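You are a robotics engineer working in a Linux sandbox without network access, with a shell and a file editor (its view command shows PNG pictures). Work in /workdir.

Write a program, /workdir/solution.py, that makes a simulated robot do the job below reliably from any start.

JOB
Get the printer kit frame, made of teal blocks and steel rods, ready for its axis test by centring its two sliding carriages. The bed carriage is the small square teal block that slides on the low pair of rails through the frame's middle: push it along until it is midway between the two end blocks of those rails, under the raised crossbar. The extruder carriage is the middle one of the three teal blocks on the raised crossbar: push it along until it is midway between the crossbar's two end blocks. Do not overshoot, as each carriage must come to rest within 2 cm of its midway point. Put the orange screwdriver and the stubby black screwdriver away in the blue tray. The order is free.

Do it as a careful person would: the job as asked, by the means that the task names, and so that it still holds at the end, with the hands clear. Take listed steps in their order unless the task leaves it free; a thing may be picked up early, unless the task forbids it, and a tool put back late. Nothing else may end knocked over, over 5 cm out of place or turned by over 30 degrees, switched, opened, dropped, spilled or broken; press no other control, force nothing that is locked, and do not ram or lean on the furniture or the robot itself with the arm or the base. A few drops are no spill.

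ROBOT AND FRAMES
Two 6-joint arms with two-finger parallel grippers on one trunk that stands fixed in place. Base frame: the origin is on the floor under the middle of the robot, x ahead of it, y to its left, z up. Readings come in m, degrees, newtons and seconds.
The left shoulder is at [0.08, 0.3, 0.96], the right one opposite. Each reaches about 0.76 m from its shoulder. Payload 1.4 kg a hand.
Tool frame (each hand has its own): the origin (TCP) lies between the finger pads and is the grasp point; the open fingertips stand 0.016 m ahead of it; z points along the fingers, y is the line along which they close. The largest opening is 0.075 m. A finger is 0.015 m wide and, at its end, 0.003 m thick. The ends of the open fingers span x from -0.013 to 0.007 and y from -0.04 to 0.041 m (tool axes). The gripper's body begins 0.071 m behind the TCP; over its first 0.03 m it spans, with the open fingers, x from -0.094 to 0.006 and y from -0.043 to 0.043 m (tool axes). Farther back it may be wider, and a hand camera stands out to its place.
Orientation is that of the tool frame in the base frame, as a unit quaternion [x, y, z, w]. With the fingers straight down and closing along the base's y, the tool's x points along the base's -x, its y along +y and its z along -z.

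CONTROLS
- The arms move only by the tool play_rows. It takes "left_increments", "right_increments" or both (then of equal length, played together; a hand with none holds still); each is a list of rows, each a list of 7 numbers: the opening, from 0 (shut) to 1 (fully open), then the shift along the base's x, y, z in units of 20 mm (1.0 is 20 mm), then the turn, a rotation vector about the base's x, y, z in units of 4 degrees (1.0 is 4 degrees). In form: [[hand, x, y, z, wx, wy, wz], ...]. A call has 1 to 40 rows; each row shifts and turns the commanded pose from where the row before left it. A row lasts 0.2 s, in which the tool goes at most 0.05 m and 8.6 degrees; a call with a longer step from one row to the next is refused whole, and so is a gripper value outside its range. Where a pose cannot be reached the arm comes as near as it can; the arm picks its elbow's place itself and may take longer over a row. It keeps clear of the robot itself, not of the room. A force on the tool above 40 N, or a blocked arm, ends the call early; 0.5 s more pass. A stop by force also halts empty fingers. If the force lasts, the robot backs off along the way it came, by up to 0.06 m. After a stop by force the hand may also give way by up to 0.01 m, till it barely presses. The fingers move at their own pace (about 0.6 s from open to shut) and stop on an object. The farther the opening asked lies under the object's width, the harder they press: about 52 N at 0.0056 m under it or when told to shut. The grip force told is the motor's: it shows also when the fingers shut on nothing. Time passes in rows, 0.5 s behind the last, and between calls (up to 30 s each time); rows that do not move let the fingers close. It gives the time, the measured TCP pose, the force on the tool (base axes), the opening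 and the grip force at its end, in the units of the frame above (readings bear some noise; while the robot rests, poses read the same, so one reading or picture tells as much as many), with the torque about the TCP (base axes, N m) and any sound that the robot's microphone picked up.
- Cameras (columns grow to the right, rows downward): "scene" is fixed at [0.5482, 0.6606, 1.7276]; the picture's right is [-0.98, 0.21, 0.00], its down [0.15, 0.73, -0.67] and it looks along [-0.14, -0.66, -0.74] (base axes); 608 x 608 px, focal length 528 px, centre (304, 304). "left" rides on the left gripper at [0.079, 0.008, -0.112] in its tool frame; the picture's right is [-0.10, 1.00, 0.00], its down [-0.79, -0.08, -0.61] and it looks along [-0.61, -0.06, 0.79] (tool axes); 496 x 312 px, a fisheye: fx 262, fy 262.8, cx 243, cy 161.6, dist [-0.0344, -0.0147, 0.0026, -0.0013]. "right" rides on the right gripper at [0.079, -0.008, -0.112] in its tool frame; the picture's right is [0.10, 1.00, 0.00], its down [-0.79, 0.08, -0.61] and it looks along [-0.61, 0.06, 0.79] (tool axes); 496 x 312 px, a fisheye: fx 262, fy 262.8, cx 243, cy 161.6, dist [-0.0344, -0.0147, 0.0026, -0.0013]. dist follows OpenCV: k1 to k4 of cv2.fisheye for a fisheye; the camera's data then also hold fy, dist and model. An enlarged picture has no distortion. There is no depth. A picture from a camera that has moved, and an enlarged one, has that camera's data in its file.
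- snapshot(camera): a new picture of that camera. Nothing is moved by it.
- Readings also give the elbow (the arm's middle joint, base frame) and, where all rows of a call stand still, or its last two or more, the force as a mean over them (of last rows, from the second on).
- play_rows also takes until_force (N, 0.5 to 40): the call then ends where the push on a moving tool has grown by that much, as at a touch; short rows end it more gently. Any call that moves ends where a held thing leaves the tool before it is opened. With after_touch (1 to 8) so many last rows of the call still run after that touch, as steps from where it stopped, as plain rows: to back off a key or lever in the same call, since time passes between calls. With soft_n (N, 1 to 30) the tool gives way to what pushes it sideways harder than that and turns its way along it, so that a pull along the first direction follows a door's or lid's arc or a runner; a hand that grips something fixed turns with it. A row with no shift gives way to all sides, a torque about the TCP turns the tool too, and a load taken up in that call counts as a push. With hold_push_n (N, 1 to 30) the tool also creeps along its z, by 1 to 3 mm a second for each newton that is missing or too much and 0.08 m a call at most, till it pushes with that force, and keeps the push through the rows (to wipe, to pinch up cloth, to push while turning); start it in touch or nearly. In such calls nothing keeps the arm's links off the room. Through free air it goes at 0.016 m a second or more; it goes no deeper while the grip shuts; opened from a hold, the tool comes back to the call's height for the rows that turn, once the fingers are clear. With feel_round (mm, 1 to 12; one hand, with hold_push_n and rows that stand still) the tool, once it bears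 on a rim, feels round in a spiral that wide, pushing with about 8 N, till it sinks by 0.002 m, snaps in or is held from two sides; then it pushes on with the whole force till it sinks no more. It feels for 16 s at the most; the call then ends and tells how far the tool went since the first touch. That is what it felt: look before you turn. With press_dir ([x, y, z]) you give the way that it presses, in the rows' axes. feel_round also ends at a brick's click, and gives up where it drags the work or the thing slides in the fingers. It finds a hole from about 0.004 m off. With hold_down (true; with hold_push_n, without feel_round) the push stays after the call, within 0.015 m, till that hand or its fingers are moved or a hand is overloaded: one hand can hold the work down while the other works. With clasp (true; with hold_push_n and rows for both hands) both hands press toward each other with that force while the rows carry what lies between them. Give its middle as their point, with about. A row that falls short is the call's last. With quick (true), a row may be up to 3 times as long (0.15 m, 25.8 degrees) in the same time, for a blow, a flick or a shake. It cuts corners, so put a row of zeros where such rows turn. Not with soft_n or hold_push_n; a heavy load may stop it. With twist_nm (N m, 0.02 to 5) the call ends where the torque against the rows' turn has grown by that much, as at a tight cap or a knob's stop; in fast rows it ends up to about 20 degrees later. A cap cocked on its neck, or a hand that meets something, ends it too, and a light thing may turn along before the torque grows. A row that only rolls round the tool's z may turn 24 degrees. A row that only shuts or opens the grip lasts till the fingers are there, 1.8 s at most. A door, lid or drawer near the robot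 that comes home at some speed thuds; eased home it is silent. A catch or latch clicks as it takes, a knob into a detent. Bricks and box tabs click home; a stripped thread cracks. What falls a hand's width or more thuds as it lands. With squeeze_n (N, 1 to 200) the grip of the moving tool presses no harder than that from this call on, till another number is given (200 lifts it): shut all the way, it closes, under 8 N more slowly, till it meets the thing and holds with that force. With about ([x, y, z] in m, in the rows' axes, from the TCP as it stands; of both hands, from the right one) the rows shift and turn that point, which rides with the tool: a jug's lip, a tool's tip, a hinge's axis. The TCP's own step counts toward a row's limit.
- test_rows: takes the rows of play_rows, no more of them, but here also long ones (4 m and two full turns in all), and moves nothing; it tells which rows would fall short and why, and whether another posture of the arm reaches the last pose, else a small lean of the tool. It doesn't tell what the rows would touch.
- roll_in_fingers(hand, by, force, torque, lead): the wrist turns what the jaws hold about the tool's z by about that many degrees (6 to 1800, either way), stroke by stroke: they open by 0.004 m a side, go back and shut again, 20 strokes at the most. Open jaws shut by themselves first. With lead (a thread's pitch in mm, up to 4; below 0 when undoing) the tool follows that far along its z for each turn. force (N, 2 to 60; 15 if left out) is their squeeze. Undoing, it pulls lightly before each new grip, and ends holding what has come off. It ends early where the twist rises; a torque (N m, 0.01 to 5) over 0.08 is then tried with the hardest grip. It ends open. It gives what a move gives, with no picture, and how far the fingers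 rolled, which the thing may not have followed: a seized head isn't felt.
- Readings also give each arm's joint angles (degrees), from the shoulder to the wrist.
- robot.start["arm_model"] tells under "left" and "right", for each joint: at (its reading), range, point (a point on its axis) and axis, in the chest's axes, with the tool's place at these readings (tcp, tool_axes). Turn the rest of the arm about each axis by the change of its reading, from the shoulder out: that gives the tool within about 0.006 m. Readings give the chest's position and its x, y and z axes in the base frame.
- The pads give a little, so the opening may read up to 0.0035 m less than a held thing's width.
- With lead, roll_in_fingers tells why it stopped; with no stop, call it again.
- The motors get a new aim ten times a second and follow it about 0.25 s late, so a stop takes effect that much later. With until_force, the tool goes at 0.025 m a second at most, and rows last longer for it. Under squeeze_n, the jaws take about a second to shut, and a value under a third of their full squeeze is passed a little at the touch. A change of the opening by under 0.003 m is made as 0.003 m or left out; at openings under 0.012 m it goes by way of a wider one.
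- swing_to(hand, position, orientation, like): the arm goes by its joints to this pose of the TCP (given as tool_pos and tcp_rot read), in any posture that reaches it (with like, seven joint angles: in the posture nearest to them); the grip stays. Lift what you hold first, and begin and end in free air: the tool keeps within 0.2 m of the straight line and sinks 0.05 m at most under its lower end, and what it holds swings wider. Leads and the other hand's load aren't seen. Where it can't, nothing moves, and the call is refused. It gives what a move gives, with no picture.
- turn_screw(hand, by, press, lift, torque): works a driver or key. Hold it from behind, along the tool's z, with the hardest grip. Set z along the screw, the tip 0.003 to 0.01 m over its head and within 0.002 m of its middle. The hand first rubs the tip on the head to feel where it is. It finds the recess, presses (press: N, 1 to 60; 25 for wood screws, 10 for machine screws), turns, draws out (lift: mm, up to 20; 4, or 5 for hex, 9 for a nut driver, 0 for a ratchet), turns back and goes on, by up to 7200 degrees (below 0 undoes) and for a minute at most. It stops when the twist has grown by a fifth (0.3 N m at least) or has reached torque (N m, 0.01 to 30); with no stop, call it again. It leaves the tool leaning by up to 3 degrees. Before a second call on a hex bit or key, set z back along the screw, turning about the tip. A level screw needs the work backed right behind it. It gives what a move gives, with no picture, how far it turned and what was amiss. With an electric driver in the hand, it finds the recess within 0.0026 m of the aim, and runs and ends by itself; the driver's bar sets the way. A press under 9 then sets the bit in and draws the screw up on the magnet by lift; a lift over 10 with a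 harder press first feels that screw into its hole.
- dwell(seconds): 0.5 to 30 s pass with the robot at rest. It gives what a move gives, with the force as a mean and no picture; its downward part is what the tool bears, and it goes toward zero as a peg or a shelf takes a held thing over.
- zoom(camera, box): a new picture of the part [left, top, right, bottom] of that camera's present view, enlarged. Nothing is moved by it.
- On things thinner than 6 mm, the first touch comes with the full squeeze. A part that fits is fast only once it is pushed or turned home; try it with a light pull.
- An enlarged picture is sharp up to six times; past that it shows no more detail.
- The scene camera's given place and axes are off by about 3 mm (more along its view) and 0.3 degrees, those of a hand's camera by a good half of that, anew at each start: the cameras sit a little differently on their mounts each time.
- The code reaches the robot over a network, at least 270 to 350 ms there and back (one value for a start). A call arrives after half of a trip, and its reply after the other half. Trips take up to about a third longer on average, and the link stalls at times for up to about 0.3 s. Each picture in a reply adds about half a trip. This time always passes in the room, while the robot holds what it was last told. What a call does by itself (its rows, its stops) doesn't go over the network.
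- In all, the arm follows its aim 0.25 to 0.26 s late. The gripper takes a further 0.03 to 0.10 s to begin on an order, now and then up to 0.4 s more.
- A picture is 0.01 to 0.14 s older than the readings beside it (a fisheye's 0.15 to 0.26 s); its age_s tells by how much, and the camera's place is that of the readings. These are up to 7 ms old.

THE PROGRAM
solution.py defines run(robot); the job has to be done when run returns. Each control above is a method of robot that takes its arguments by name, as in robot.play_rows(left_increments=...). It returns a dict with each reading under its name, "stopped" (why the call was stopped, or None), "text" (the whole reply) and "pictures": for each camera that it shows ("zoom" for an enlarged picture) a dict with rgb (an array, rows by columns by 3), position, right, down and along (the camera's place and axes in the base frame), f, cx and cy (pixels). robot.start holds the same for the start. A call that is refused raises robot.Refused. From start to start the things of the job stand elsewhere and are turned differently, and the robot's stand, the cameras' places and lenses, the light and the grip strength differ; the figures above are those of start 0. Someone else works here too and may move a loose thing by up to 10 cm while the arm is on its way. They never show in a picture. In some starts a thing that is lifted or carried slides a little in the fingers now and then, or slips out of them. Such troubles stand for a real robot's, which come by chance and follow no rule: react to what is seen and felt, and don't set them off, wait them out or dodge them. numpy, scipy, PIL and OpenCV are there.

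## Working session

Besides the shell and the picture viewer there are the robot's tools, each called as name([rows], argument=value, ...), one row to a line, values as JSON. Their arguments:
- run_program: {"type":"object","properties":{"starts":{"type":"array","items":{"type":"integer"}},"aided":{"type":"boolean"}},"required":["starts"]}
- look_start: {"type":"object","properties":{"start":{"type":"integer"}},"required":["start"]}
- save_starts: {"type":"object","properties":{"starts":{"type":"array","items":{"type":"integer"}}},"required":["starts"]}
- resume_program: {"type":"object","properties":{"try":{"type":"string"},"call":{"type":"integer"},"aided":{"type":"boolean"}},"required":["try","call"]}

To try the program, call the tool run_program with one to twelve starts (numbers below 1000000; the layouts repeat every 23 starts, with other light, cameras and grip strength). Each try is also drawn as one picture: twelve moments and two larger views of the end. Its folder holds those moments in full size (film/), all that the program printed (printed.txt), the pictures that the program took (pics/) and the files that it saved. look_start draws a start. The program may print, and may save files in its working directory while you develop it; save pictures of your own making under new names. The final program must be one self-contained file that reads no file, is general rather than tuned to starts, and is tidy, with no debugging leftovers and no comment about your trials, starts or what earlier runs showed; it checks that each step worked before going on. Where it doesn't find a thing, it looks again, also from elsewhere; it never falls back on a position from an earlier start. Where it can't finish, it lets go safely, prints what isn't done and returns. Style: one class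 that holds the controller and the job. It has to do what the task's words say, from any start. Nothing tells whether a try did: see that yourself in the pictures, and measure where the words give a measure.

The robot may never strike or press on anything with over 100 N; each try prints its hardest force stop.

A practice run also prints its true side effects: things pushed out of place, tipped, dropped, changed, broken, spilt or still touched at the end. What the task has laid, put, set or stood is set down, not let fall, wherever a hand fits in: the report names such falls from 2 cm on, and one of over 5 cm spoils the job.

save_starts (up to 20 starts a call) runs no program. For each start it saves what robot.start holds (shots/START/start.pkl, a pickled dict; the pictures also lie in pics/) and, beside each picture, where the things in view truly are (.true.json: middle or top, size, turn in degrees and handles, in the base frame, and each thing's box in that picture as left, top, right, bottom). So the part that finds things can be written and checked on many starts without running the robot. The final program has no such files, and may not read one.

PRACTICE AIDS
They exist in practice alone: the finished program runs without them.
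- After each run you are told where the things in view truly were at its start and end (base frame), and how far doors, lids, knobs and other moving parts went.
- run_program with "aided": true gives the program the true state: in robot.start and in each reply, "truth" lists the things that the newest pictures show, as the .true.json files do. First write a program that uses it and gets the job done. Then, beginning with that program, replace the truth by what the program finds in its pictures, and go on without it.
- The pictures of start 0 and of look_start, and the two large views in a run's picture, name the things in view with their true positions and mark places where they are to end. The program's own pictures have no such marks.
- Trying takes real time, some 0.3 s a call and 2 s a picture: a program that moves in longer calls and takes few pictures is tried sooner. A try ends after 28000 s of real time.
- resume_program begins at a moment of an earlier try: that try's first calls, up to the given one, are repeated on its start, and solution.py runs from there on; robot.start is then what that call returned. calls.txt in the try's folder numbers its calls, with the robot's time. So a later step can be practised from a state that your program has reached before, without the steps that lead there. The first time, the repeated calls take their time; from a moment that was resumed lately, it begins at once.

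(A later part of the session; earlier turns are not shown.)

run_program(starts=[1001,1002,1003,1004,1005,1006,1007,1008,1009,1010,1011,1012])

```text
start 1001: the program ran to its end; ended at 266 s after 126 calls; force stops 0; side effects: none; picture: runs/031_start1001/film.png
truly, at the start (base frame, m): black stubby screwdriver middle [0.544, -0.218, 0.753], turned -45.0 degrees; finished parts tray middle [0.303, 0.054, 0.754], turned 142.0 degrees; orange screwdriver middle [0.438, -0.113, 0.748], turned -45.0 degrees; bed carriage middle [0.667, 0.047, 0.824], slid to -0.075 (shut -0.125, open 0.12); extruder carriage middle [0.775, 0.076, 1.031], slid to 0.1 (shut -0.085, open 0.115); teal hex driver middle [0.356, 0.295, 0.747], turned -122.0 degrees; orange pulley bag middle [0.377, 0.333, 0.751], turned -44.0 degrees; spare nut bag middle [0.335, 0.261, 0.749], turned -45.0 degrees; long screw bag middle [0.48, 0.337, 0.75], turned -45.0 degrees; steel nut bag middle [0.466, 0.18, 0.752], turned -45.0 degrees; inner tension screw middle [0.527, 0.161, 0.821], turned to 0.0 degrees (shut 0.0, open 1080.0); inner tension plunger middle [0.532, 0.156, 0.821], slid to 0.0 (shut 0.0, open 0.002); print spatula middle [0.34, 0.463, 0.776], turned -155.0 degrees; long black screw middle [0.553, 0.363, 0.743], turned -46.0 degrees; motor screw bag middle [0.54, 0.423, 0.75], turned -45.0 degrees; filament offcut middle [0.569, 0.279, 0.741], turned -45.0 degrees
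truly, at the end (base frame, m): black stubby screwdriver middle [0.324, 0.04, 0.757], turned 16.0 degrees; finished parts tray middle [0.303, 0.054, 0.754], turned 142.0 degrees; orange screwdriver middle [0.307, 0.07, 0.752], turned 5.0 degrees; bed carriage middle [0.723, -0.004, 0.824], slid to 0.0007 (shut -0.125, open 0.12); extruder carriage middle [0.715, 0.016, 1.029], slid to 0.0152 (shut -0.085, open 0.115); guide book cover middle [0.346, 0.555, 0.767], turned to -0.0 degrees (shut 0.0, open 175.0); assembly guide book middle [0.346, 0.555, 0.755], turned -52.0 degrees; white tool tray middle [0.359, 0.579, 0.767], turned -52.0 degrees; print spatula middle [0.34, 0.463, 0.776], turned -155.0 degrees; teal screwdriver middle [0.406, 0.534, 0.781], turned -168.0 degrees; orange pulley bag middle [0.377, 0.333, 0.751], turned -44.0 degrees
truly, parts that move: bed carriage slides from -125 (shut) to 120 (open) mm: -75 at the start, -75 to 0.7 on the way, 0.7 at the end; extruder carriage slides from -85 (shut) to 115 (open) mm: 100 at the start, 15.2 to 100 on the way, 15.2 at the end; inner tension screw turns from 0 (shut) to 1080 (open) degrees: 0 at the start, 0 to 0 on the way, 0 at the end; inner tension plunger slides from 0 (shut) to 2 (open) mm: 0 at the start, 0 to 0 on the way, 0 at the end; guide book cover turns from 0 (shut) to 175 (open) degrees: -0 at the start, -0 to -0 on the way, -0 at the end; tape lock slides from 0 (shut) to 7 (open) mm: 0 at the start, 0 to 0 on the way, 0 at the end; pliers handle turns from 0 (shut) to 24 (open) degrees: -0 at the start, -0 to -0 on the way, -0 at the end; outer tension plunger slides from 0 (shut) to 2 (open) mm: 0 at the start, 0 to 0 on the way, 0 at the end
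Both carriages are centred and both screwdrivers lie in the blue tray.

start 1002: the program ran to its end; ended at 375 s after 168 calls; force stops 0; side effects: none; picture: runs/031_start1002/film.png
truly, at the start (base frame, m): black stubby screwdriver middle [0.28, -0.589, 0.753], turned -90.0 degrees; finished parts tray middle [0.355, -0.028, 0.754], turned -144.0 degrees; orange screwdriver middle [0.28, -0.439, 0.748], turned -90.0 degrees; bed carriage middle [0.555, -0.489, 0.824], slid to -0.075 (shut -0.125, open 0.12); extruder carriage middle [0.652, -0.544, 1.031], slid to 0.1 (shut -0.085, open 0.115); gantry motor lead middle [0.386, -0.529, 0.867]; gantry cable bundle middle [0.439, -0.557, 0.75], turned -94.0 degrees; sponge middle [0.565, 0.515, 0.756]; tape lock middle [0.315, -0.871, 0.754], slid to 0.0 (shut 0.0, open 0.007); plate cleaner spray trigger middle [0.7, 0.31, 0.92], turned to -0.0 degrees (shut 0.0, open 20.0); maroon nut driver middle [0.45, -0.822, 0.758], turned -46.0 degrees; tape measure middle [0.311, -0.904, 0.754], turned -162.0 degrees; long screw tray middle [0.675, 0.41, 0.75], turned -86.0 degrees; large hex key middle [0.477, -0.688, 0.743], turned -70.0 degrees; tape hook middle [0.305, -0.926, 0.754], slid to -0.0 (shut 0.0, open 0.5); plate cleaner spray middle [0.73, 0.315, 0.852], turned 10.0 degrees
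truly, at the end (base frame, m): black stubby screwdriver middle [0.381, -0.039, 0.757], turned 24.0 degrees; finished parts tray middle [0.355, -0.028, 0.754], turned -143.0 degrees; orange screwdriver middle [0.362, -0.022, 0.752], turned 2.0 degrees; bed carriage middle [0.559, -0.562, 0.824], slid to -0.0018 (shut -0.125, open 0.12); extruder carriage middle [0.564, -0.544, 1.029], slid to 0.012 (shut -0.085, open 0.115); gantry motor lead middle [0.386, -0.528, 0.866]; gantry cable bundle middle [0.439, -0.557, 0.75], turned -94.0 degrees; tape lock middle [0.315, -0.871, 0.754], slid to 0.0 (shut 0.0, open 0.007)
truly, parts that move: bed carriage slides from -125 (shut) to 120 (open) mm: -75 at the start, -75 to -1.8 on the way, -1.8 at the end; extruder carriage slides from -85 (shut) to 115 (open) mm: 100 at the start, 12 to 100 on the way, 12 at the end; tape lock slides from 0 (shut) to 7 (open) mm: 0 at the start, 0 to 0 on the way, 0 at the end; plate cleaner spray trigger turns from 0 (shut) to 20 (open) degrees: -0 at the start, -0 to -0 on the way, -0 at the end; tape hook slides from 0 (shut) to 500 (open) mm: -0 at the start, -0 to -0 on the way, -0 at the end; cross gantry slides from -100 (shut) to 100 (open) mm: -0.6 at the start, -2 to -0.6 on the way, -2 at the end; feed key slides from 0 (shut) to 2 (open) mm: -0 at the start, -0 to -0 on the way, -0 at the end; inner tension plunger slides from 0 (shut) to 2 (open) mm: 0 at the start, 0 to 0 on the way, 0 at the end
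Both carriages are centred and both screwdrivers lie in the blue tray.

start 1003: the program ran to its end; ended at 382 s after 171 calls; force stops 0; side effects: none; picture: runs/031_start1003/film.png
truly, at the start (base frame, m): black stubby screwdriver middle [0.28, -0.589, 0.753], turned -90.0 degrees; finished parts tray middle [0.314, -0.147, 0.754], turned 19.0 degrees; orange screwdriver middle [0.28, -0.439, 0.748], turned -90.0 degrees; bed carriage middle [0.554, -0.49, 0.824], slid to -0.0756 (shut -0.125, open 0.12); extruder carriage middle [0.651, -0.546, 1.029], slid to 0.0999 (shut -0.085, open 0.115); gantry motor lead middle [0.385, -0.53, 0.866]; gantry cable bundle middle [0.439, -0.557, 0.75], turned -94.0 degrees; sponge middle [0.565, 0.515, 0.756]; plate cleaner spray trigger middle [0.7, 0.31, 0.92], turned to -0.0 degrees (shut 0.0, open 20.0); tape lock middle [0.315, -0.871, 0.754], slid to 0.0 (shut 0.0, open 0.007); long screw tray middle [0.675, 0.41, 0.75], turned -86.0 degrees; large hex key middle [0.477, -0.688, 0.743], turned -70.0 degrees; maroon nut driver middle [0.45, -0.822, 0.758], turned -46.0 degrees; lift cable bundle middle [0.503, -0.561, 0.75], turned -1.0 degrees; plate cleaner spray middle [0.73, 0.315, 0.852], turned 10.0 degrees; tape measure middle [0.311, -0.904, 0.754], turned -162.0 degrees
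truly, at the end (base frame, m): black stubby screwdriver middle [0.318, -0.174, 0.757], turned -5.0 degrees; finished parts tray middle [0.312, -0.149, 0.754], turned 19.0 degrees; orange screwdriver middle [0.315, -0.149, 0.752], turned -22.0 degrees; bed carriage middle [0.558, -0.561, 0.824], slid to -0.0045 (shut -0.125, open 0.12); extruder carriage middle [0.562, -0.546, 1.028], slid to 0.0113 (shut -0.085, open 0.115); gantry motor lead middle [0.385, -0.529, 0.866]; gantry cable bundle middle [0.439, -0.557, 0.75], turned -94.0 degrees
truly, parts that move: bed carriage slides from -125 (shut) to 120 (open) mm: -75.6 at the start, -75.6 to -4.5 on the way, -4.5 at the end; extruder carriage slides from -85 (shut) to 115 (open) mm: 99.9 at the start, 11.3 to 99.9 on the way, 11.3 at the end; plate cleaner spray trigger turns from 0 (shut) to 20 (open) degrees: -0 at the start, -0 to -0 on the way, -0 at the end; tape lock slides from 0 (shut) to 7 (open) mm: 0 at the start, 0 to 0 on the way, 0 at the end; pliers handle turns from 0 (shut) to 24 (open) degrees: -0 at the start, -0 to -0 on the way, -0 at the end; tape hook slides from 0 (shut) to 500 (open) mm: -0 at the start, -0 to -0 on the way, -0 at the end; cross gantry slides from -100 (shut) to 100 (open) mm: -2.1 at the start, -3.5 to -2.1 on the way, -3.5 at the end; inner tension plunger slides from 0 (shut) to 2 (open) mm: 0 at the start, 0 to 0 on the way, 0 at the end
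Both carriages are centred and both screwdrivers lie in the blue tray.

start 1004: the program ran to its end; ended at 343 s after 150 calls; force stops 0; side effects: none; picture: runs/031_start1004/film.png
truly, at the start (base frame, m): black stubby screwdriver middle [0.544, -0.218, 0.753], turned -45.0 degrees; finished parts tray middle [0.303, 0.079, 0.754], turned -51.0 degrees; orange screwdriver middle [0.438, -0.113, 0.748], turned -45.0 degrees; bed carriage middle [0.667, 0.047, 0.824], slid to -0.075 (shut -0.125, open 0.12); extruder carriage middle [0.775, 0.076, 1.031], slid to 0.1 (shut -0.085, open 0.115); teal hex driver middle [0.356, 0.295, 0.747], turned -122.0 degrees; orange pulley bag middle [0.377, 0.333, 0.751], turned -44.0 degrees; spare nut bag middle [0.335, 0.261, 0.749], turned -45.0 degrees; long screw bag middle [0.48, 0.337, 0.75], turned -45.0 degrees; steel nut bag middle [0.466, 0.18, 0.752], turned -45.0 degrees; inner tension screw middle [0.527, 0.161, 0.821], turned to 0.0 degrees (shut 0.0, open 1080.0); outer tension plunger middle [0.544, 0.17, 0.821], slid to 0.0 (shut 0.0, open 0.002); inner tension plunger middle [0.532, 0.156, 0.821], slid to 0.0 (shut 0.0, open 0.002); print spatula middle [0.34, 0.463, 0.776], turned -155.0 degrees; long black screw middle [0.553, 0.363, 0.743], turned -46.0 degrees; filament offcut middle [0.569, 0.279, 0.741], turned -45.0 degrees
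truly, at the end (base frame, m): black stubby screwdriver middle [0.316, 0.058, 0.757], turned 4.0 degrees; finished parts tray middle [0.302, 0.077, 0.754], turned -51.0 degrees; orange screwdriver middle [0.304, 0.09, 0.752], turned -1.0 degrees; bed carriage middle [0.724, -0.004, 0.824], slid to 0.0015 (shut -0.125, open 0.12); extruder carriage middle [0.711, 0.012, 1.029], slid to 0.0093 (shut -0.085, open 0.115); guide book cover middle [0.346, 0.555, 0.767], turned to -0.0 degrees (shut 0.0, open 175.0); white tool tray middle [0.359, 0.579, 0.767], turned -52.0 degrees; print spatula middle [0.34, 0.463, 0.776], turned -155.0 degrees; orange pulley bag middle [0.377, 0.333, 0.751], turned -44.0 degrees
truly, parts that move: bed carriage slides from -125 (shut) to 120 (open) mm: -75 at the start, -75 to 1.5 on the way, 1.5 at the end; extruder carriage slides from -85 (shut) to 115 (open) mm: 100 at the start, 9.3 to 100 on the way, 9.3 at the end; inner tension screw turns from 0 (shut) to 1080 (open) degrees: 0 at the start, 0 to 0 on the way, 0 at the end; outer tension plunger slides from 0 (shut) to 2 (open) mm: 0 at the start, 0 to 0 on the way, 0 at the end; inner tension plunger slides from 0 (shut) to 2 (open) mm: 0 at the start, 0 to 0 on the way, 0 at the end; guide book cover turns from 0 (shut) to 175 (open) degrees: -0 at the start, -0 to -0 on the way, -0 at the end; tape lock slides from 0 (shut) to 7 (open) mm: 0 at the start, 0 to 0 on the way, 0 at the end; pliers handle turns from 0 (shut) to 24 (open) degrees: -0 at the start, -0 to -0 on the way, -0 at the end
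Both carriages are centred and both screwdrivers lie in the blue tray.

start 1005: the program ran to its end; ended at 395 s after 174 calls; force stops 2, the hardest at 40 N; side effects: none; picture: runs/031_start1005/film.png
truly, at the start (base frame, m): black stubby screwdriver middle [0.28, -0.539, 0.753], turned -90.0 degrees; finished parts tray middle [0.337, -0.062, 0.754], turned -29.0 degrees; orange screwdriver middle [0.28, -0.389, 0.748], turned -90.0 degrees; bed carriage middle [0.555, -0.439, 0.824], slid to -0.075 (shut -0.125, open 0.12); extruder carriage middle [0.652, -0.494, 1.031], slid to 0.1 (shut -0.085, open 0.115); gantry motor lead middle [0.386, -0.479, 0.867]; tape lock middle [0.315, -0.821, 0.754], slid to 0.0 (shut 0.0, open 0.007); tape measure middle [0.311, -0.854, 0.754], turned -162.0 degrees; tape hook middle [0.305, -0.876, 0.754], slid to -0.0 (shut 0.0, open 0.5); maroon nut driver middle [0.45, -0.772, 0.758], turned -46.0 degrees; gantry cable bundle middle [0.439, -0.507, 0.75], turned -94.0 degrees; plate cleaner spray trigger middle [0.7, 0.36, 0.92], turned to -0.0 degrees (shut 0.0, open 20.0); large hex key middle [0.477, -0.638, 0.743], turned -70.0 degrees; sponge middle [0.565, 0.565, 0.756]; feed key middle [0.332, -0.921, 0.771], slid to -0.0 (shut 0.0, open 0.002); guide book cover middle [0.687, 0.148, 0.767], turned to -0.0 degrees (shut 0.0, open 175.0)
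truly, at the end (base frame, m): black stubby screwdriver middle [0.357, -0.079, 0.757], turned 30.0 degrees; finished parts tray middle [0.337, -0.062, 0.754], turned -29.0 degrees; orange screwdriver middle [0.345, -0.056, 0.752], turned 13.0 degrees; bed carriage middle [0.559, -0.514, 0.824], slid to 0.0002 (shut -0.125, open 0.12); extruder carriage middle [0.562, -0.494, 1.029], slid to 0.01 (shut -0.085, open 0.115); gantry motor lead middle [0.386, -0.478, 0.866]; tape lock middle [0.315, -0.821, 0.754], slid to 0.0 (shut 0.0, open 0.007); gantry cable bundle middle [0.439, -0.507, 0.75], turned -94.0 degrees; tape measure middle [0.311, -0.854, 0.754], turned -162.0 degrees
truly, parts that move: bed carriage slides from -125 (shut) to 120 (open) mm: -75 at the start, -75 to 0.2 on the way, 0.2 at the end; extruder carriage slides from -85 (shut) to 115 (open) mm: 100 at the start, 10 to 100 on the way, 10 at the end; tape lock slides from 0 (shut) to 7 (open) mm: 0 at the start, 0 to 0 on the way, 0 at the end; tape hook slides from 0 (shut) to 500 (open) mm: -0 at the start, -0 to -0 on the way, -0 at the end; plate cleaner spray trigger turns from 0 (shut) to 20 (open) degrees: -0 at the start, -0 to -0 on the way, -0 at the end; feed key slides from 0 (shut) to 2 (open) mm: -0 at the start, -0 to -0 on the way, -0 at the end; guide book cover turns from 0 (shut) to 175 (open) degrees: -0 at the start, -0 to -0 on the way, -0 at the end; heat key slides from 0 (shut) to 2 (open) mm: -0 at the start, -0 to -0 on the way, -0 at the end
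Both carriages are centred and both screwdrivers lie in the blue tray.

start 1006: the program ran to its end; ended at 334 s after 147 calls; force stops 0; side effects: none; picture: runs/031_start1006/film.png
truly, at the start (base frame, m): black stubby screwdriver middle [0.28, -0.539, 0.753], turned -90.0 degrees; finished parts tray middle [0.337, -0.069, 0.754], turned 95.0 degrees; orange screwdriver middle [0.28, -0.389, 0.748], turned -90.0 degrees; bed carriage middle [0.555, -0.439, 0.824], slid to -0.075 (shut -0.125, open 0.12); extruder carriage middle [0.652, -0.494, 1.031], slid to 0.1 (shut -0.085, open 0.115); gantry motor lead middle [0.386, -0.479, 0.867]; tape lock middle [0.315, -0.821, 0.754], slid to 0.0 (shut 0.0, open 0.007); tape measure middle [0.311, -0.854, 0.754], turned -162.0 degrees; gantry cable bundle middle [0.439, -0.507, 0.75], turned -94.0 degrees; maroon nut driver middle [0.45, -0.772, 0.758], turned -46.0 degrees; tape hook middle [0.305, -0.876, 0.754], slid to -0.0 (shut 0.0, open 0.5); plate cleaner spray trigger middle [0.7, 0.36, 0.92], turned to -0.0 degrees (shut 0.0, open 20.0); large hex key middle [0.477, -0.638, 0.743], turned -70.0 degrees; sponge middle [0.565, 0.565, 0.756]; guide book cover middle [0.687, 0.148, 0.767], turned to -0.0 degrees (shut 0.0, open 175.0); long screw tray middle [0.675, 0.46, 0.75], turned -86.0 degrees
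truly, at the end (base frame, m): black stubby screwdriver middle [0.342, -0.095, 0.757], turned -24.0 degrees; finished parts tray middle [0.335, -0.072, 0.754], turned 95.0 degrees; orange screwdriver middle [0.348, -0.066, 0.752], turned -36.0 degrees; bed carriage middle [0.559, -0.514, 0.824], slid to 0.0001 (shut -0.125, open 0.12); extruder carriage middle [0.562, -0.494, 1.029], slid to 0.0101 (shut -0.085, open 0.115); gantry motor lead middle [0.386, -0.478, 0.866]; tape lock middle [0.315, -0.821, 0.754], slid to 0.0 (shut 0.0, open 0.007); gantry cable bundle middle [0.439, -0.507, 0.75], turned -94.0 degrees; tape measure middle [0.311, -0.854, 0.754], turned -162.0 degrees
truly, parts that move: bed carriage slides from -125 (shut) to 120 (open) mm: -75 at the start, -75 to 0.1 on the way, 0.1 at the end; extruder carriage slides from -85 (shut) to 115 (open) mm: 100 at the start, 10.1 to 100 on the way, 10.1 at the end; tape lock slides from 0 (shut) to 7 (open) mm: 0 at the start, 0 to 0 on the way, 0 at the end; tape hook slides from 0 (shut) to 500 (open) mm: -0 at the start, -0 to -0 on the way, -0 at the end; plate cleaner spray trigger turns from 0 (shut) to 20 (open) degrees: -0 at the start, -0 to -0 on the way, -0 at the end; guide book cover turns from 0 (shut) to 175 (open) degrees: -0 at the start, -0 to -0 on the way, -0 at the end; feed key slides from 0 (shut) to 2 (open) mm: -0 at the start, -0 to -0 on the way, -0 at the end; heat key slides from 0 (shut) to 2 (open) mm: -0 at the start, -0 to -0 on the way, -0 at the end
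Both carriages are centred and both screwdrivers lie in the blue tray.

start 1007: the program ran to its end; ended at 353 s after 153 calls; force stops 0; side effects: none; picture: runs/031_start1007/film.png
truly, at the start (base frame, m): black stubby screwdriver middle [0.544, -0.218, 0.753], turned -45.0 degrees; finished parts tray middle [0.262, 0.076, 0.754], turned -19.0 degrees; orange screwdriver middle [0.438, -0.113, 0.748], turned -45.0 degrees; bed carriage middle [0.667, 0.047, 0.824], slid to -0.075 (shut -0.125, open 0.12); extruder carriage middle [0.775, 0.076, 1.031], slid to 0.1 (shut -0.085, open 0.115); teal hex driver middle [0.356, 0.295, 0.747], turned -122.0 degrees; orange pulley bag middle [0.377, 0.333, 0.751], turned -44.0 degrees; spare nut bag middle [0.335, 0.261, 0.749], turned -45.0 degrees; long screw bag middle [0.48, 0.337, 0.75], turned -45.0 degrees; steel nut bag middle [0.466, 0.18, 0.752], turned -45.0 degrees; inner tension screw middle [0.527, 0.161, 0.821], turned to 0.0 degrees (shut 0.0, open 1080.0); inner tension plunger middle [0.532, 0.156, 0.821], slid to 0.0 (shut 0.0, open 0.002); print spatula middle [0.34, 0.463, 0.776], turned -155.0 degrees; long black screw middle [0.553, 0.363, 0.743], turned -46.0 degrees; filament offcut middle [0.569, 0.279, 0.741], turned -45.0 degrees; motor screw bag middle [0.54, 0.423, 0.75], turned -45.0 degrees
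truly, at the end (base frame, m): black stubby screwdriver middle [0.26, 0.108, 0.757], turned 5.0 degrees; finished parts tray middle [0.261, 0.077, 0.754], turned -18.0 degrees; orange screwdriver middle [0.254, 0.069, 0.752], turned -158.0 degrees; bed carriage middle [0.722, -0.003, 0.824], slid to -0.0007 (shut -0.125, open 0.12); extruder carriage middle [0.71, 0.011, 1.029], slid to 0.0082 (shut -0.085, open 0.115); plate cleaner spray trigger middle [0.205, 0.714, 0.92], turned to -0.0 degrees (shut 0.0, open 20.0); plate cleaner spray middle [0.223, 0.739, 0.852], turned 55.0 degrees; long screw tray middle [0.117, 0.767, 0.75], turned -41.0 degrees; sponge middle [-0.035, 0.764, 0.756]; guide book cover middle [0.346, 0.555, 0.767], turned to -0.0 degrees (shut 0.0, open 175.0); white tool tray middle [0.359, 0.579, 0.767], turned -52.0 degrees; print spatula middle [0.34, 0.463, 0.776], turned -155.0 degrees; felt glue dauber middle [0.074, 0.838, 0.774], turned -45.0 degrees; teal screwdriver middle [0.406, 0.534, 0.781], turned -168.0 degrees; bed glue tin middle [0.004, 0.88, 0.747], turned -45.0 degrees; orange pulley bag middle [0.377, 0.333, 0.751], turned -44.0 degrees
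truly, parts that move: bed carriage slides from -125 (shut) to 120 (open) mm: -75 at the start, -75 to -0.7 on the way, -0.7 at the end; extruder carriage slides from -85 (shut) to 115 (open) mm: 100 at the start, 8.2 to 100 on the way, 8.2 at the end; inner tension screw turns from 0 (shut) to 1080 (open) degrees: 0 at the start, 0 to 0 on the way, 0 at the end; inner tension plunger slides from 0 (shut) to 2 (open) mm: 0 at the start, 0 to 0 on the way, 0 at the end; plate cleaner spray trigger turns from 0 (shut) to 20 (open) degrees: -0 at the start, -0 to -0 on the way, -0 at the end; guide book cover turns from 0 (shut) to 175 (open) degrees: -0 at the start, -0 to -0 on the way, -0 at the end; pliers handle turns from 0 (shut) to 24 (open) degrees: -0 at the start, -0 to -0 on the way, -0 at the end; cross gantry slides from -100 (shut) to 100 (open) mm: -0.6 at the start, -2.2 to -0.6 on the way, -2.2 at the end
Both carriages are centred and both screwdrivers lie in the blue tray.

start 1008: the program did not end by itself; ended at 15 s after 4 calls; force stops 0; side effects: none; picture: runs/031_start1008/film.png
truly, at the start (base frame, m): black stubby screwdriver middle [0.544, -0.148, 0.753], turned -45.0 degrees; finished parts tray middle [0.229, 0.291, 0.754], turned -33.0 degrees; orange screwdriver middle [0.438, -0.042, 0.748], turned -45.0 degrees; bed carriage middle [0.667, 0.118, 0.824], slid to -0.075 (shut -0.125, open 0.12); extruder carriage middle [0.775, 0.147, 1.031], slid to 0.1 (shut -0.085, open 0.115); teal hex driver middle [0.356, 0.366, 0.747], turned -122.0 degrees; spare nut bag middle [0.335, 0.332, 0.749], turned -45.0 degrees; steel nut bag middle [0.466, 0.25, 0.752], turned -45.0 degrees; inner tension screw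 middle [0.527, 0.232, 0.821], turned to 0.0 degrees (shut 0.0, open 1080.0); outer tension screw middle [0.539, 0.245, 0.821], turned to 0.0 degrees (shut 0.0, open 1080.0); inner tension plunger middle [0.532, 0.227, 0.821], slid to 0.0 (shut 0.0, open 0.002); outer tension plunger middle [0.544, 0.24, 0.821], slid to 0.0 (shut 0.0, open 0.002); orange pulley bag middle [0.377, 0.403, 0.751], turned -44.0 degrees; short black screw middle [0.377, 0.181, 0.744], turned 123.0 degrees; long screw bag middle [0.48, 0.407, 0.75], turned -45.0 degrees; filament offcut middle [0.569, 0.35, 0.741], turned -45.0 degrees
truly, at the end (base frame, m): black stubby screwdriver middle [0.544, -0.148, 0.753], turned -45.0 degrees; finished parts tray middle [0.229, 0.291, 0.754], turned -33.0 degrees; orange screwdriver middle [0.438, -0.042, 0.748], turned -45.0 degrees; bed carriage middle [0.667, 0.118, 0.824], slid to -0.075 (shut -0.125, open 0.12); extruder carriage middle [0.775, 0.147, 1.031], slid to 0.1 (shut -0.085, open 0.115); plate cleaner spray middle [0.223, 0.81, 0.852], turned 55.0 degrees; guide book cover middle [0.346, 0.625, 0.767], turned to -0.0 degrees (shut 0.0, open 175.0); print spatula middle [0.34, 0.534, 0.776], turned -155.0 degrees; assembly guide book middle [0.346, 0.625, 0.755], turned -52.0 degrees; white tool tray middle [0.359, 0.649, 0.767], turned -52.0 degrees; orange pulley bag middle [0.377, 0.403, 0.751], turned -44.0 degrees; spare nut bag middle [0.335, 0.332, 0.749], turned -45.0 degrees; teal screwdriver middle [0.406, 0.605, 0.781], turned -168.0 degrees; teal hex driver middle [0.356, 0.366, 0.747], turned -122.0 degrees
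truly, parts that move: bed carriage slides from -125 (shut) to 120 (open) mm: -75 at the start, -75 to -75 on the way, -75 at the end; extruder carriage slides from -85 (shut) to 115 (open) mm: 100 at the start, 100 to 100 on the way, 100 at the end; inner tension screw turns from 0 (shut) to 1080 (open) degrees: 0 at the start, 0 to 0 on the way, 0 at the end; outer tension screw turns from 0 (shut) to 1080 (open) degrees: 0 at the start, 0 to 0 on the way, 0 at the end; inner tension plunger slides from 0 (shut) to 2 (open) mm: 0 at the start, 0 to 0 on the way, 0 at the end; outer tension plunger slides from 0 (shut) to 2 (open) mm: 0 at the start, 0 to 0 on the way, 0 at the end; guide book cover turns from 0 (shut) to 175 (open) degrees: -0 at the start, -0 to -0 on the way, -0 at the end

start 1009: the program ran to its end; ended at 342 s after 156 calls; force stops 0; side effects: none; picture: runs/031_start1009/film.png
truly, at the start (base frame, m): black stubby screwdriver middle [0.544, -0.148, 0.753], turned -45.0 degrees; finished parts tray middle [0.246, 0.252, 0.754], turned -77.0 degrees; orange screwdriver middle [0.438, -0.042, 0.748], turned -45.0 degrees; bed carriage middle [0.667, 0.118, 0.824], slid to -0.075 (shut -0.125, open 0.12); extruder carriage middle [0.775, 0.147, 1.031], slid to 0.1 (shut -0.085, open 0.115); teal hex driver middle [0.356, 0.366, 0.747], turned -122.0 degrees; spare nut bag middle [0.335, 0.332, 0.749], turned -45.0 degrees; steel nut bag middle [0.466, 0.25, 0.752], turned -45.0 degrees; inner tension screw middle [0.527, 0.232, 0.821], turned to 0.0 degrees (shut 0.0, open 1080.0); outer tension screw middle [0.539, 0.245, 0.821], turned to 0.0 degrees (shut 0.0, open 1080.0); orange pulley bag middle [0.377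, 0.403, 0.751], turned -44.0 degrees; outer tension plunger middle [0.544, 0.24, 0.821], slid to 0.0 (shut 0.0, open 0.002); short black screw middle [0.377, 0.181, 0.744], turned 123.0 degrees; long screw bag middle [0.48, 0.407, 0.75], turned -45.0 degrees; filament offcut middle [0.569, 0.35, 0.741], turned -45.0 degrees; long black screw middle [0.553, 0.434, 0.743], turned -46.0 degrees
truly, at the end (base frame, m): black stubby screwdriver middle [0.235, 0.283, 0.757], turned -17.0 degrees; finished parts tray middle [0.247, 0.253, 0.754], turned -77.0 degrees; orange screwdriver middle [0.249, 0.248, 0.752], turned 60.0 degrees; bed carriage middle [0.723, 0.067, 0.824], slid to 0.0001 (shut -0.125, open 0.12); extruder carriage middle [0.713, 0.085, 1.029], slid to 0.013 (shut -0.085, open 0.115); plate cleaner spray trigger middle [0.205, 0.785, 0.92], turned to -0.0 degrees (shut 0.0, open 20.0); plate cleaner spray middle [0.223, 0.81, 0.852], turned 55.0 degrees; guide book cover middle [0.346, 0.625, 0.767], turned to -0.0 degrees (shut 0.0, open 175.0); print spatula middle [0.34, 0.534, 0.776], turned -155.0 degrees; long screw tray middle [0.117, 0.838, 0.75], turned -41.0 degrees; sponge middle [-0.035, 0.834, 0.756]; white tool tray middle [0.359, 0.649, 0.767], turned -52.0 degrees; felt glue dauber middle [0.074, 0.909, 0.774], turned -45.0 degrees; orange pulley bag middle [0.377, 0.403, 0.751], turned -44.0 degrees; spare nut bag middle [0.335, 0.332, 0.749], turned -45.0 degrees; short screw tray middle [0.165, 0.898, 0.75], turned -48.0 degrees
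truly, parts that move: bed carriage slides from -125 (shut) to 120 (open) mm: -75 at the start, -75 to 0.1 on the way, 0.1 at the end; extruder carriage slides from -85 (shut) to 115 (open) mm: 100 at the start, 13 to 100 on the way, 13 at the end; inner tension screw turns from 0 (shut) to 1080 (open) degrees: 0 at the start, 0 to 0 on the way, 0 at the end; outer tension screw turns from 0 (shut) to 1080 (open) degrees: 0 at the start, 0 to 0 on the way, 0 at the end; outer tension plunger slides from 0 (shut) to 2 (open) mm: 0 at the start, 0 to 0 on the way, 0 at the end; guide book cover turns from 0 (shut) to 175 (open) degrees: -0 at the start, -0 to -0 on the way, -0 at the end; inner tension plunger slides from 0 (shut) to 2 (open) mm: 0 at the start, 0 to 0 on the way, 0 at the end; pliers handle turns from 0 (shut) to 24 (open) degrees: -0 at the start, -0 to -0 on the way, -0 at the end
Both carriages are centred and both screwdrivers lie in the blue tray.

start 1010: the program ran to its end; ended at 339 s after 155 calls; force stops 0; side effects: none; picture: runs/031_start1010/film.png
truly, at the start (base frame, m): black stubby screwdriver middle [0.33, -0.539, 0.753], turned -90.0 degrees; finished parts tray middle [0.342, 0.017, 0.754], turned 91.0 degrees; orange screwdriver middle [0.33, -0.389, 0.748], turned -90.0 degrees; bed carriage middle [0.605, -0.439, 0.824], slid to -0.075 (shut -0.125, open 0.12); extruder carriage middle [0.702, -0.494, 1.031], slid to 0.1 (shut -0.085, open 0.115); tape lock middle [0.365, -0.821, 0.754], slid to 0.0 (shut 0.0, open 0.007); gantry motor lead middle [0.436, -0.479, 0.867]; tape measure middle [0.361, -0.854, 0.754], turned -162.0 degrees; tape hook middle [0.355, -0.876, 0.754], slid to -0.0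 (shut 0.0, open 0.5); maroon nut driver middle [0.5, -0.772, 0.758], turned -46.0 degrees; gantry cable bundle middle [0.489, -0.507, 0.75], turned -94.0 degrees; plate cleaner spray trigger middle [0.75, 0.36, 0.92], turned to -0.0 degrees (shut 0.0, open 20.0); feed key middle [0.382, -0.921, 0.771], slid to -0.0 (shut 0.0, open 0.002); sponge middle [0.615, 0.565, 0.756]; large hex key middle [0.527, -0.638, 0.743], turned -70.0 degrees; heat key middle [0.405, -0.921, 0.771], slid to -0.0 (shut 0.0, open 0.002)
truly, at the end (base frame, m): black stubby screwdriver middle [0.332, -0.016, 0.757], turned -29.0 degrees; finished parts tray middle [0.339, 0.013, 0.754], turned 91.0 degrees; orange screwdriver middle [0.347, 0.016, 0.752], turned -38.0 degrees; bed carriage middle [0.609, -0.511, 0.824], slid to -0.0026 (shut -0.125, open 0.12); extruder carriage middle [0.616, -0.494, 1.029], slid to 0.0145 (shut -0.085, open 0.115); gantry motor lead middle [0.436, -0.478, 0.866]; tape lock middle [0.365, -0.821, 0.754], slid to 0.0 (shut 0.0, open 0.007)
truly, parts that move: bed carriage slides from -125 (shut) to 120 (open) mm: -75 at the start, -75 to -2.6 on the way, -2.6 at the end; extruder carriage slides from -85 (shut) to 115 (open) mm: 100 at the start, 14.5 to 100 on the way, 14.5 at the end; tape lock slides from 0 (shut) to 7 (open) mm: 0 at the start, 0 to 0 on the way, 0 at the end; tape hook slides from 0 (shut) to 500 (open) mm: -0 at the start, -0 to -0 on the way, -0 at the end; plate cleaner spray trigger turns from 0 (shut) to 20 (open) degrees: -0 at the start, -0 to -0 on the way, -0 at the end; feed key slides from 0 (shut) to 2 (open) mm: -0 at the start, -0 to -0 on the way, -0 at the end; heat key slides from 0 (shut) to 2 (open) mm: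 -0 at the start, -0 to -0 on the way, -0 at the end; print key slides from 0 (shut) to 2 (open) mm: -0 at the start, -0 to -0 on the way, -0 at the end
Both carriages are centred and both screwdrivers lie in the blue tray.

start 1011: the program ran to its end; ended at 313 s after 142 calls; force stops 0; side effects: none; picture: runs/031_start1011/film.png
truly, at the start (base frame, m): black stubby screwdriver middle [0.544, -0.218, 0.753], turned -45.0 degrees; finished parts tray middle [0.262, 0.142, 0.754], turned -97.0 degrees; orange screwdriver middle [0.438, -0.113, 0.748], turned -45.0 degrees; bed carriage middle [0.667, 0.047, 0.824], slid to -0.075 (shut -0.125, open 0.12); extruder carriage middle [0.775, 0.076, 1.031], slid to 0.1 (shut -0.085, open 0.115); teal hex driver middle [0.356, 0.295, 0.747], turned -122.0 degrees; orange pulley bag middle [0.377, 0.333, 0.751], turned -44.0 degrees; spare nut bag middle [0.335, 0.261, 0.749], turned -45.0 degrees; long screw bag middle [0.48, 0.337, 0.75], turned -45.0 degrees; steel nut bag middle [0.466, 0.18, 0.752], turned -45.0 degrees; inner tension screw middle [0.527, 0.161, 0.821], turned to 0.0 degrees (shut 0.0, open 1080.0); print spatula middle [0.34, 0.463, 0.776], turned -155.0 degrees; inner tension plunger middle [0.532, 0.156, 0.821], slid to 0.0 (shut 0.0, open 0.002); long black screw middle [0.553, 0.363, 0.743], turned -46.0 degrees; motor screw bag middle [0.54, 0.423, 0.75], turned -45.0 degrees; filament offcut middle [0.569, 0.279, 0.741], turned -45.0 degrees
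truly, at the end (base frame, m): black stubby screwdriver middle [0.236, 0.145, 0.757], turned 94.0 degrees; finished parts tray middle [0.262, 0.142, 0.754], turned -97.0 degrees; orange screwdriver middle [0.269, 0.149, 0.752], turned -61.0 degrees; bed carriage middle [0.721, -0.002, 0.824], slid to -0.0027 (shut -0.125, open 0.12); extruder carriage middle [0.712, 0.013, 1.029], slid to 0.0104 (shut -0.085, open 0.115); plate cleaner spray trigger middle [0.205, 0.714, 0.92], turned to -0.0 degrees (shut 0.0, open 20.0); plate cleaner spray middle [0.223, 0.739, 0.852], turned 55.0 degrees; sponge middle [-0.035, 0.764, 0.756]; long screw tray middle [0.117, 0.767, 0.75], turned -41.0 degrees; felt glue dauber middle [0.074, 0.838, 0.774], turned -45.0 degrees; guide book cover middle [0.346, 0.555, 0.767], turned to -0.0 degrees (shut 0.0, open 175.0); white tool tray middle [0.359, 0.579, 0.767], turned -52.0 degrees; bed glue tin middle [0.004, 0.88, 0.747], turned -45.0 degrees; print spatula middle [0.34, 0.463, 0.776], turned -155.0 degrees; short steel rod middle [-0.158, 0.847, 0.745], turned -153.0 degrees; short steel rod middle [-0.183, 0.842, 0.745], turned -10.0 degrees
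truly, parts that move: bed carriage slides from -125 (shut) to 120 (open) mm: -75 at the start, -75 to -2.7 on the way, -2.7 at the end; extruder carriage slides from -85 (shut) to 115 (open) mm: 100 at the start, 10.4 to 100 on the way, 10.4 at the end; inner tension screw turns from 0 (shut) to 1080 (open) degrees: 0 at the start, 0 to 0 on the way, 0 at the end; inner tension plunger slides from 0 (shut) to 2 (open) mm: 0 at the start, 0 to 0 on the way, 0 at the end; plate cleaner spray trigger turns from 0 (shut) to 20 (open) degrees: -0 at the start, -0 to -0 on the way, -0 at the end; guide book cover turns from 0 (shut) to 175 (open) degrees: -0 at the start, -0 to -0 on the way, -0 at the end; pliers handle turns from 0 (shut) to 24 (open) degrees: -0 at the start, -0 to -0 on the way, -0 at the end; cross gantry slides from -100 (shut) to 100 (open) mm: -0.6 at the start, -2.2 to -0.6 on the way, -2.2 at the end
Both carriages are centred and both screwdrivers lie in the blue tray.

start 1012: the program ran to its end; ended at 452 s after 185 calls; force stops 0; side effects: none; picture: runs/031_start1012/film.png
truly, at the start (base frame, m): black stubby screwdriver middle [0.544, -0.148, 0.753], turned -45.0 degrees; finished parts tray middle [0.26, 0.175, 0.754], turned -148.0 degrees; orange screwdriver middle [0.438, -0.042, 0.748], turned -45.0 degrees; bed carriage middle [0.667, 0.118, 0.824], slid to -0.075 (shut -0.125, open 0.12); extruder carriage middle [0.775, 0.147, 1.031], slid to 0.1 (shut -0.085, open 0.115); teal hex driver middle [0.356, 0.366, 0.747], turned -122.0 degrees; spare nut bag middle [0.335, 0.332, 0.749], turned -45.0 degrees; steel nut bag middle [0.466, 0.25, 0.752], turned -45.0 degrees; inner tension screw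 middle [0.527, 0.232, 0.821], turned to 0.0 degrees (shut 0.0, open 1080.0); outer tension screw middle [0.539, 0.245, 0.821], turned to 0.0 degrees (shut 0.0, open 1080.0); inner tension plunger middle [0.532, 0.227, 0.821], slid to 0.0 (shut 0.0, open 0.002); orange pulley bag middle [0.377, 0.403, 0.751], turned -44.0 degrees; outer tension plunger middle [0.544, 0.24, 0.821], slid to 0.0 (shut 0.0, open 0.002); short black screw middle [0.377, 0.181, 0.744], turned 123.0 degrees; long screw bag middle [0.48, 0.407, 0.75], turned -45.0 degrees; filament offcut middle [0.569, 0.35, 0.741], turned -45.0 degrees
truly, at the end (base frame, m): black stubby screwdriver middle [0.284, 0.193, 0.757], turned -33.0 degrees; finished parts tray middle [0.259, 0.174, 0.754], turned -148.0 degrees; orange screwdriver middle [0.25, 0.172, 0.752], turned -9.0 degrees; bed carriage middle [0.723, 0.067, 0.824], slid to -0.0003 (shut -0.125, open 0.12); extruder carriage middle [0.71, 0.082, 1.029], slid to 0.0085 (shut -0.085, open 0.115); spare nut bag middle [0.335, 0.332, 0.749], turned -45.0 degrees; teal hex driver middle [0.356, 0.366, 0.747], turned -122.0 degrees
truly, parts that move: bed carriage slides from -125 (shut) to 120 (open) mm: -75 at the start, -75 to -0.3 on the way, -0.3 at the end; extruder carriage slides from -85 (shut) to 115 (open) mm: 100 at the start, 8.5 to 100 on the way, 8.5 at the end; inner tension screw turns from 0 (shut) to 1080 (open) degrees: 0 at the start, 0 to 0 on the way, 0 at the end; outer tension screw turns from 0 (shut) to 1080 (open) degrees: 0 at the start, 0 to 0 on the way, 0 at the end; inner tension plunger slides from 0 (shut) to 2 (open) mm: 0 at the start, 0 to 0 on the way, 0 at the end; outer tension plunger slides from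 0 (shut) to 2 (open) mm: 0 at the start, 0 to 0 on the way, 0 at the end; guide book cover turns from 0 (shut) to 175 (open) degrees: -0 at the start, -0 to -0 on the way, -0 at the end; pliers handle turns from 0 (shut) to 24 (open) degrees: -0 at the start, -0 to -0 on the way, -0 at the end
Both carriages are centred and both screwdrivers lie in the blue tray.
```

```bash
cd /workdir && ls runs/031_start1008 runs/031_start1008/pics; cat runs/031_start1008/calls.txt; echo ---; cat runs/031_start1008/printed.txt | tail -30; cmp solution.py /tmp/solution_final_v1.py && echo same
```

```text
runs/031_start1008:
calls.txt
film
film.png
pics
printed.txt
solution.py

runs/031_start1008/pics:
000_left.json
000_left.png
000_right.json
000_right.png
000_scene.json
000_scene.png
001_scene.json
001_scene.png
006_zoom.json
006_zoom.png
1 0.2 s snapshot
2 8.3 s play_rows
3 14.1 s play_rows
4 14.4 s zoom
---
same
```

```bash
cd /workdir && ls runs/031_start1005; cat runs/031_start1005/printed.txt | tail; awk '{printf "%s:%s:%s ", $1,$2,substr($4,1,4)}' runs/031_start1005/calls.txt | fold -w 220
```

```text
calls.txt
film
film.png
pics
printed.txt
solution.py
Both carriages are centred and both screwdrivers lie in the blue tray.
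1:0.2:snap 2:9.4:play 3:13.7:play 4:14.1:zoom 5:20.3:play 6:27.9:play 7:28.3:snap 8:30.6:play 9:31.9:play 10:32.2:snap 11:35.8:play 12:37.2:play 13:38.4:play 14:40.5:play 15:43.4:play 16:45.5:play 17:46.8:play 18:56.5:pl
ay 19:56.9:zoom 20:61.9:play 21:69.2:play 22:69.6:snap 23:71.5:play 24:72.8:play 25:74.0:play 26:74.4:snap 27:77.8:play 28:79.1:play 29:80.3:play 30:82.3:play 31:84.6:play 32:86.6:play 33:87.9:play 34:98.6:play 35:99.0:z
oom 36:104.2:play 37:115.9:play 38:118.9:play 39:119.3:snap 40:121.2:play 41:122.5:play 42:123.7:play 43:124.0:snap 44:127.5:play 45:129.0:play 46:130.2:play 47:133.3:play 48:133.6:zoom 49:134.5:snap 50:138.2:play 51:138
.6:zoom 52:142.2:play 53:142.6:zoom 54:143.3:snap 55:147.5:play 56:147.9:zoom 57:148.7:snap 58:153.5:play 59:155.6:play 60:157.0:play 61:168.2:play 62:168.6:zoom 63:169.5:zoom 64:171.4:play 65:181.7:play 66:182.1:snap 67
:184.0:play 68:185.3:play 69:185.6:snap 70:189.0:play 71:192.2:play 72:192.6:zoom 73:196.3:play 74:196.7:zoom 75:200.3:play 76:200.7:zoom 77:204.3:play 78:204.7:zoom 79:208.7:play 80:210.9:play 81:212.2:play 82:221.8:pla
y 83:222.2:zoom 84:223.1:snap 85:223.8:zoom 86:224.5:snap 87:225.2:zoom 88:229.8:play 89:238.7:play 90:239.9:play 91:241.2:play 92:242.5:play 93:243.7:play 94:245.0:play 95:246.3:play 96:247.5:play 97:247.8:snap 98:249.8
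:play 99:251.1:play 100:251.4:snap 101:253.8:play 102:255.1:play 103:255.5:snap 104:257.6:play 105:260.5:play 106:262.0:play 107:263.8:play 108:265.3:play 109:266.9:play 110:268.2:play 111:273.5:play 112:274.9:play 113:2
76.2:play 114:277.6:play 115:282.9:play 116:283.2:snap 117:286.2:play 118:287.5:play 119:287.9:snap 120:289.5:play 121:290.7:play 122:292.1:play 123:294.6:play 124:296.7:play 125:298.5:play 126:299.9:play 127:300.4:snap 
128:312.0:play 129:312.3:snap 130:313.0:zoom 131:313.6:snap 132:314.3:zoom 133:316.8:zoom 134:319.4:zoom 135:324.9:play 136:328.0:play 137:328.3:snap 138:330.4:play 139:331.7:play 140:332.0:snap 141:334.1:play 142:335.4:
play 143:335.8:snap 144:337.9:play 145:340.7:play 146:342.1:play 147:344.0:play 148:345.5:play 149:347.2:play 150:348.4:play 151:361.1:play 152:361.4:snap 153:364.2:play 154:365.5:play 155:365.9:snap 156:367.7:play 157:3
68.9:play 158:370.3:play 159:372.8:play 160:374.7:play 161:376.6:play 162:378.1:play 163:378.4:snap 164:388.7:play 165:389.1:zoom 166:389.9:zoom 167:390.7:snap 168:391.3:zoom 169:391.9:snap 170:392.5:zoom 171:393.2:snap 
172:393.9:zoom 173:394.5:snap 174:395.1:zoom 
```

View /workdir/runs/031_start1008/film.png

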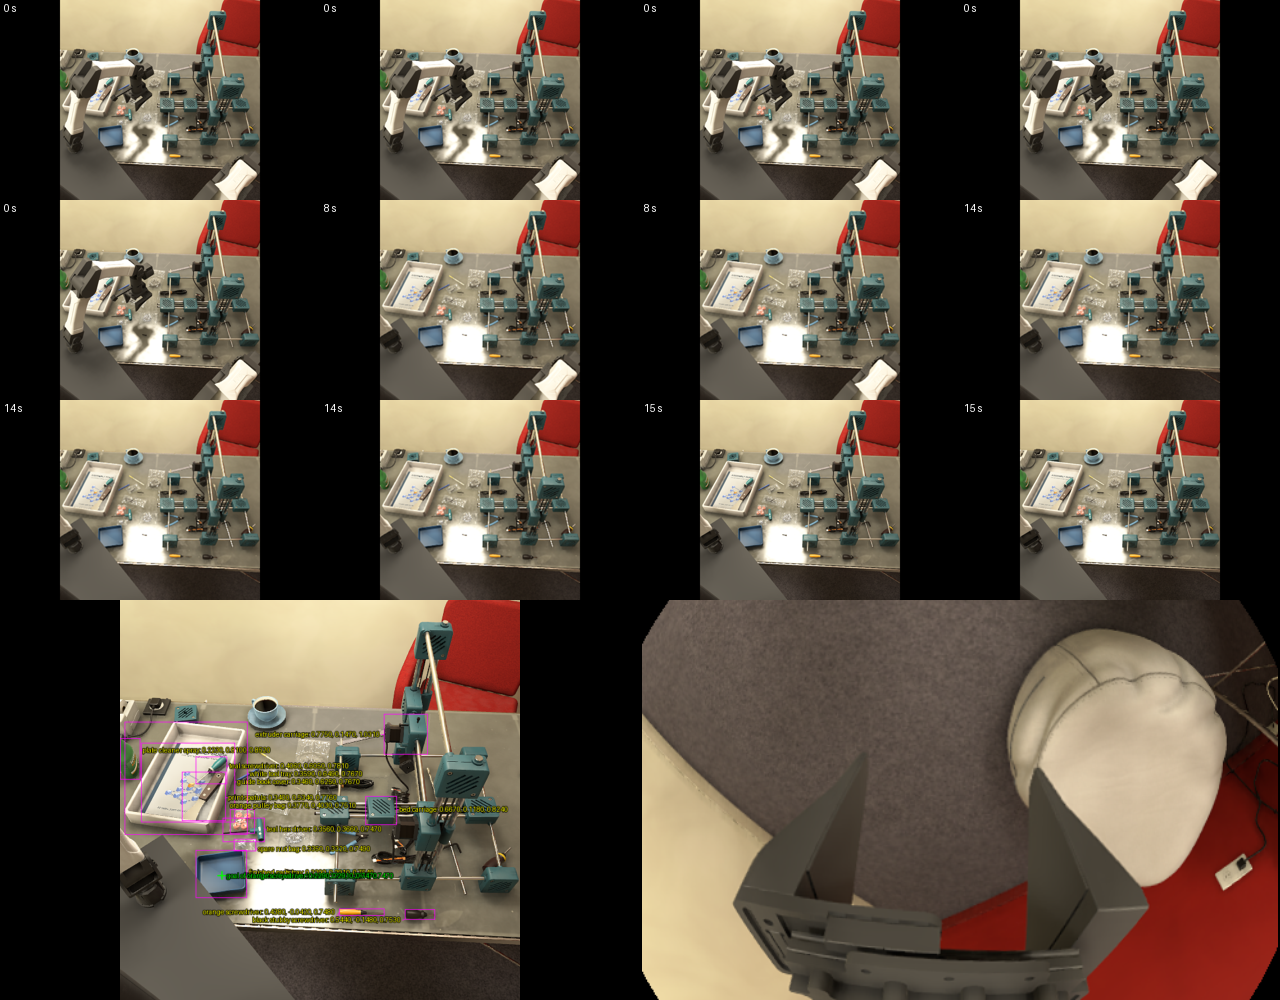

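```bash
cd /workdir && for d in runs/031_*; do echo $d $(stat -c %y $d/solution.py | cut -c12-19) $(stat -c %y $d/pics/001_scene.png | cut -c12-19) $(stat -c %y $d/calls.txt | cut -c12-19) $(stat -c %y $d/film.png | cut -c12-19); done; cat /sys/fs/cgroup/memory.events /sys/fs/cgroup/memory.max /sys/fs/cgroup/memory.peak 2>&1 | head -12; dmesg 2>&1 | tail -5; free -m; df -h /workdir /tmp | tail -2; ps aux --sort=-rss | head -6 | cut -c1-170
```

```text
runs/031_start1001 02:52:46 00:00:00 00:00:00 00:00:00
runs/031_start1002 02:51:18 00:00:00 00:00:00 00:00:00
runs/031_start1003 02:52:06 00:00:00 00:00:00 00:00:00
runs/031_start1004 02:52:03 00:00:00 00:00:00 00:00:00
runs/031_start1005 02:52:06 00:00:00 00:00:00 00:00:00
runs/031_start1006 02:51:19 00:00:00 00:00:00 00:00:00
runs/031_start1007 02:51:19 00:00:00 00:00:00 00:00:00
runs/031_start1008 02:52:03 00:00:00 00:00:00 00:00:00
runs/031_start1009 02:51:18 00:00:00 00:00:00 00:00:00
runs/031_start1010 02:52:52 00:00:00 00:00:00 00:00:00
runs/031_start1011 02:52:53 00:00:00 00:00:00 00:00:00
runs/031_start1012 02:52:54 00:00:00 00:00:00 00:00:00
cat: /sys/fs/cgroup/memory.events: No such file or directory
cat: /sys/fs/cgroup/memory.max: No such file or directory
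cat: /sys/fs/cgroup/memory.peak: No such file or directory
bash: line 267: dmesg: command not found
               total        used        free      shared  buff/cache   available
Mem:            3984         349        3672          13         174        3635
Swap:              0           0           0
/dev/vda        252G   16G   66G  19% /
/dev/vda        252G   16G   66G  19% /
USER       PID %CPU %MEM    VSZ   RSS TTY      STAT START   TIME COMMAND
root         1  0.4  0.3  67776 14960 ?        S<Ll Dec26   2:48 /process_api --firecracker-init --addr 0.0.0.0:2024 --max-ws-buffer-size 32768 --block-local-connections 
agent    11668  0.0  0.1   7112  4228 ?        R    03:21   0:00 ps aux --sort=-rss
agent      444  0.0  0.0   5984  3504 ?        Ss   Dec26   0:00 bash /dev/fd/3
agent    11670  0.0  0.0   7696  3328 ?        S    03:21   0:00 cut -c1-170
```

save_starts(starts=[1008])

```text
shots/1008: start.pkl, pics/000_scene.true.json, pics/000_right.true.json, pics/000_left.true.json
```

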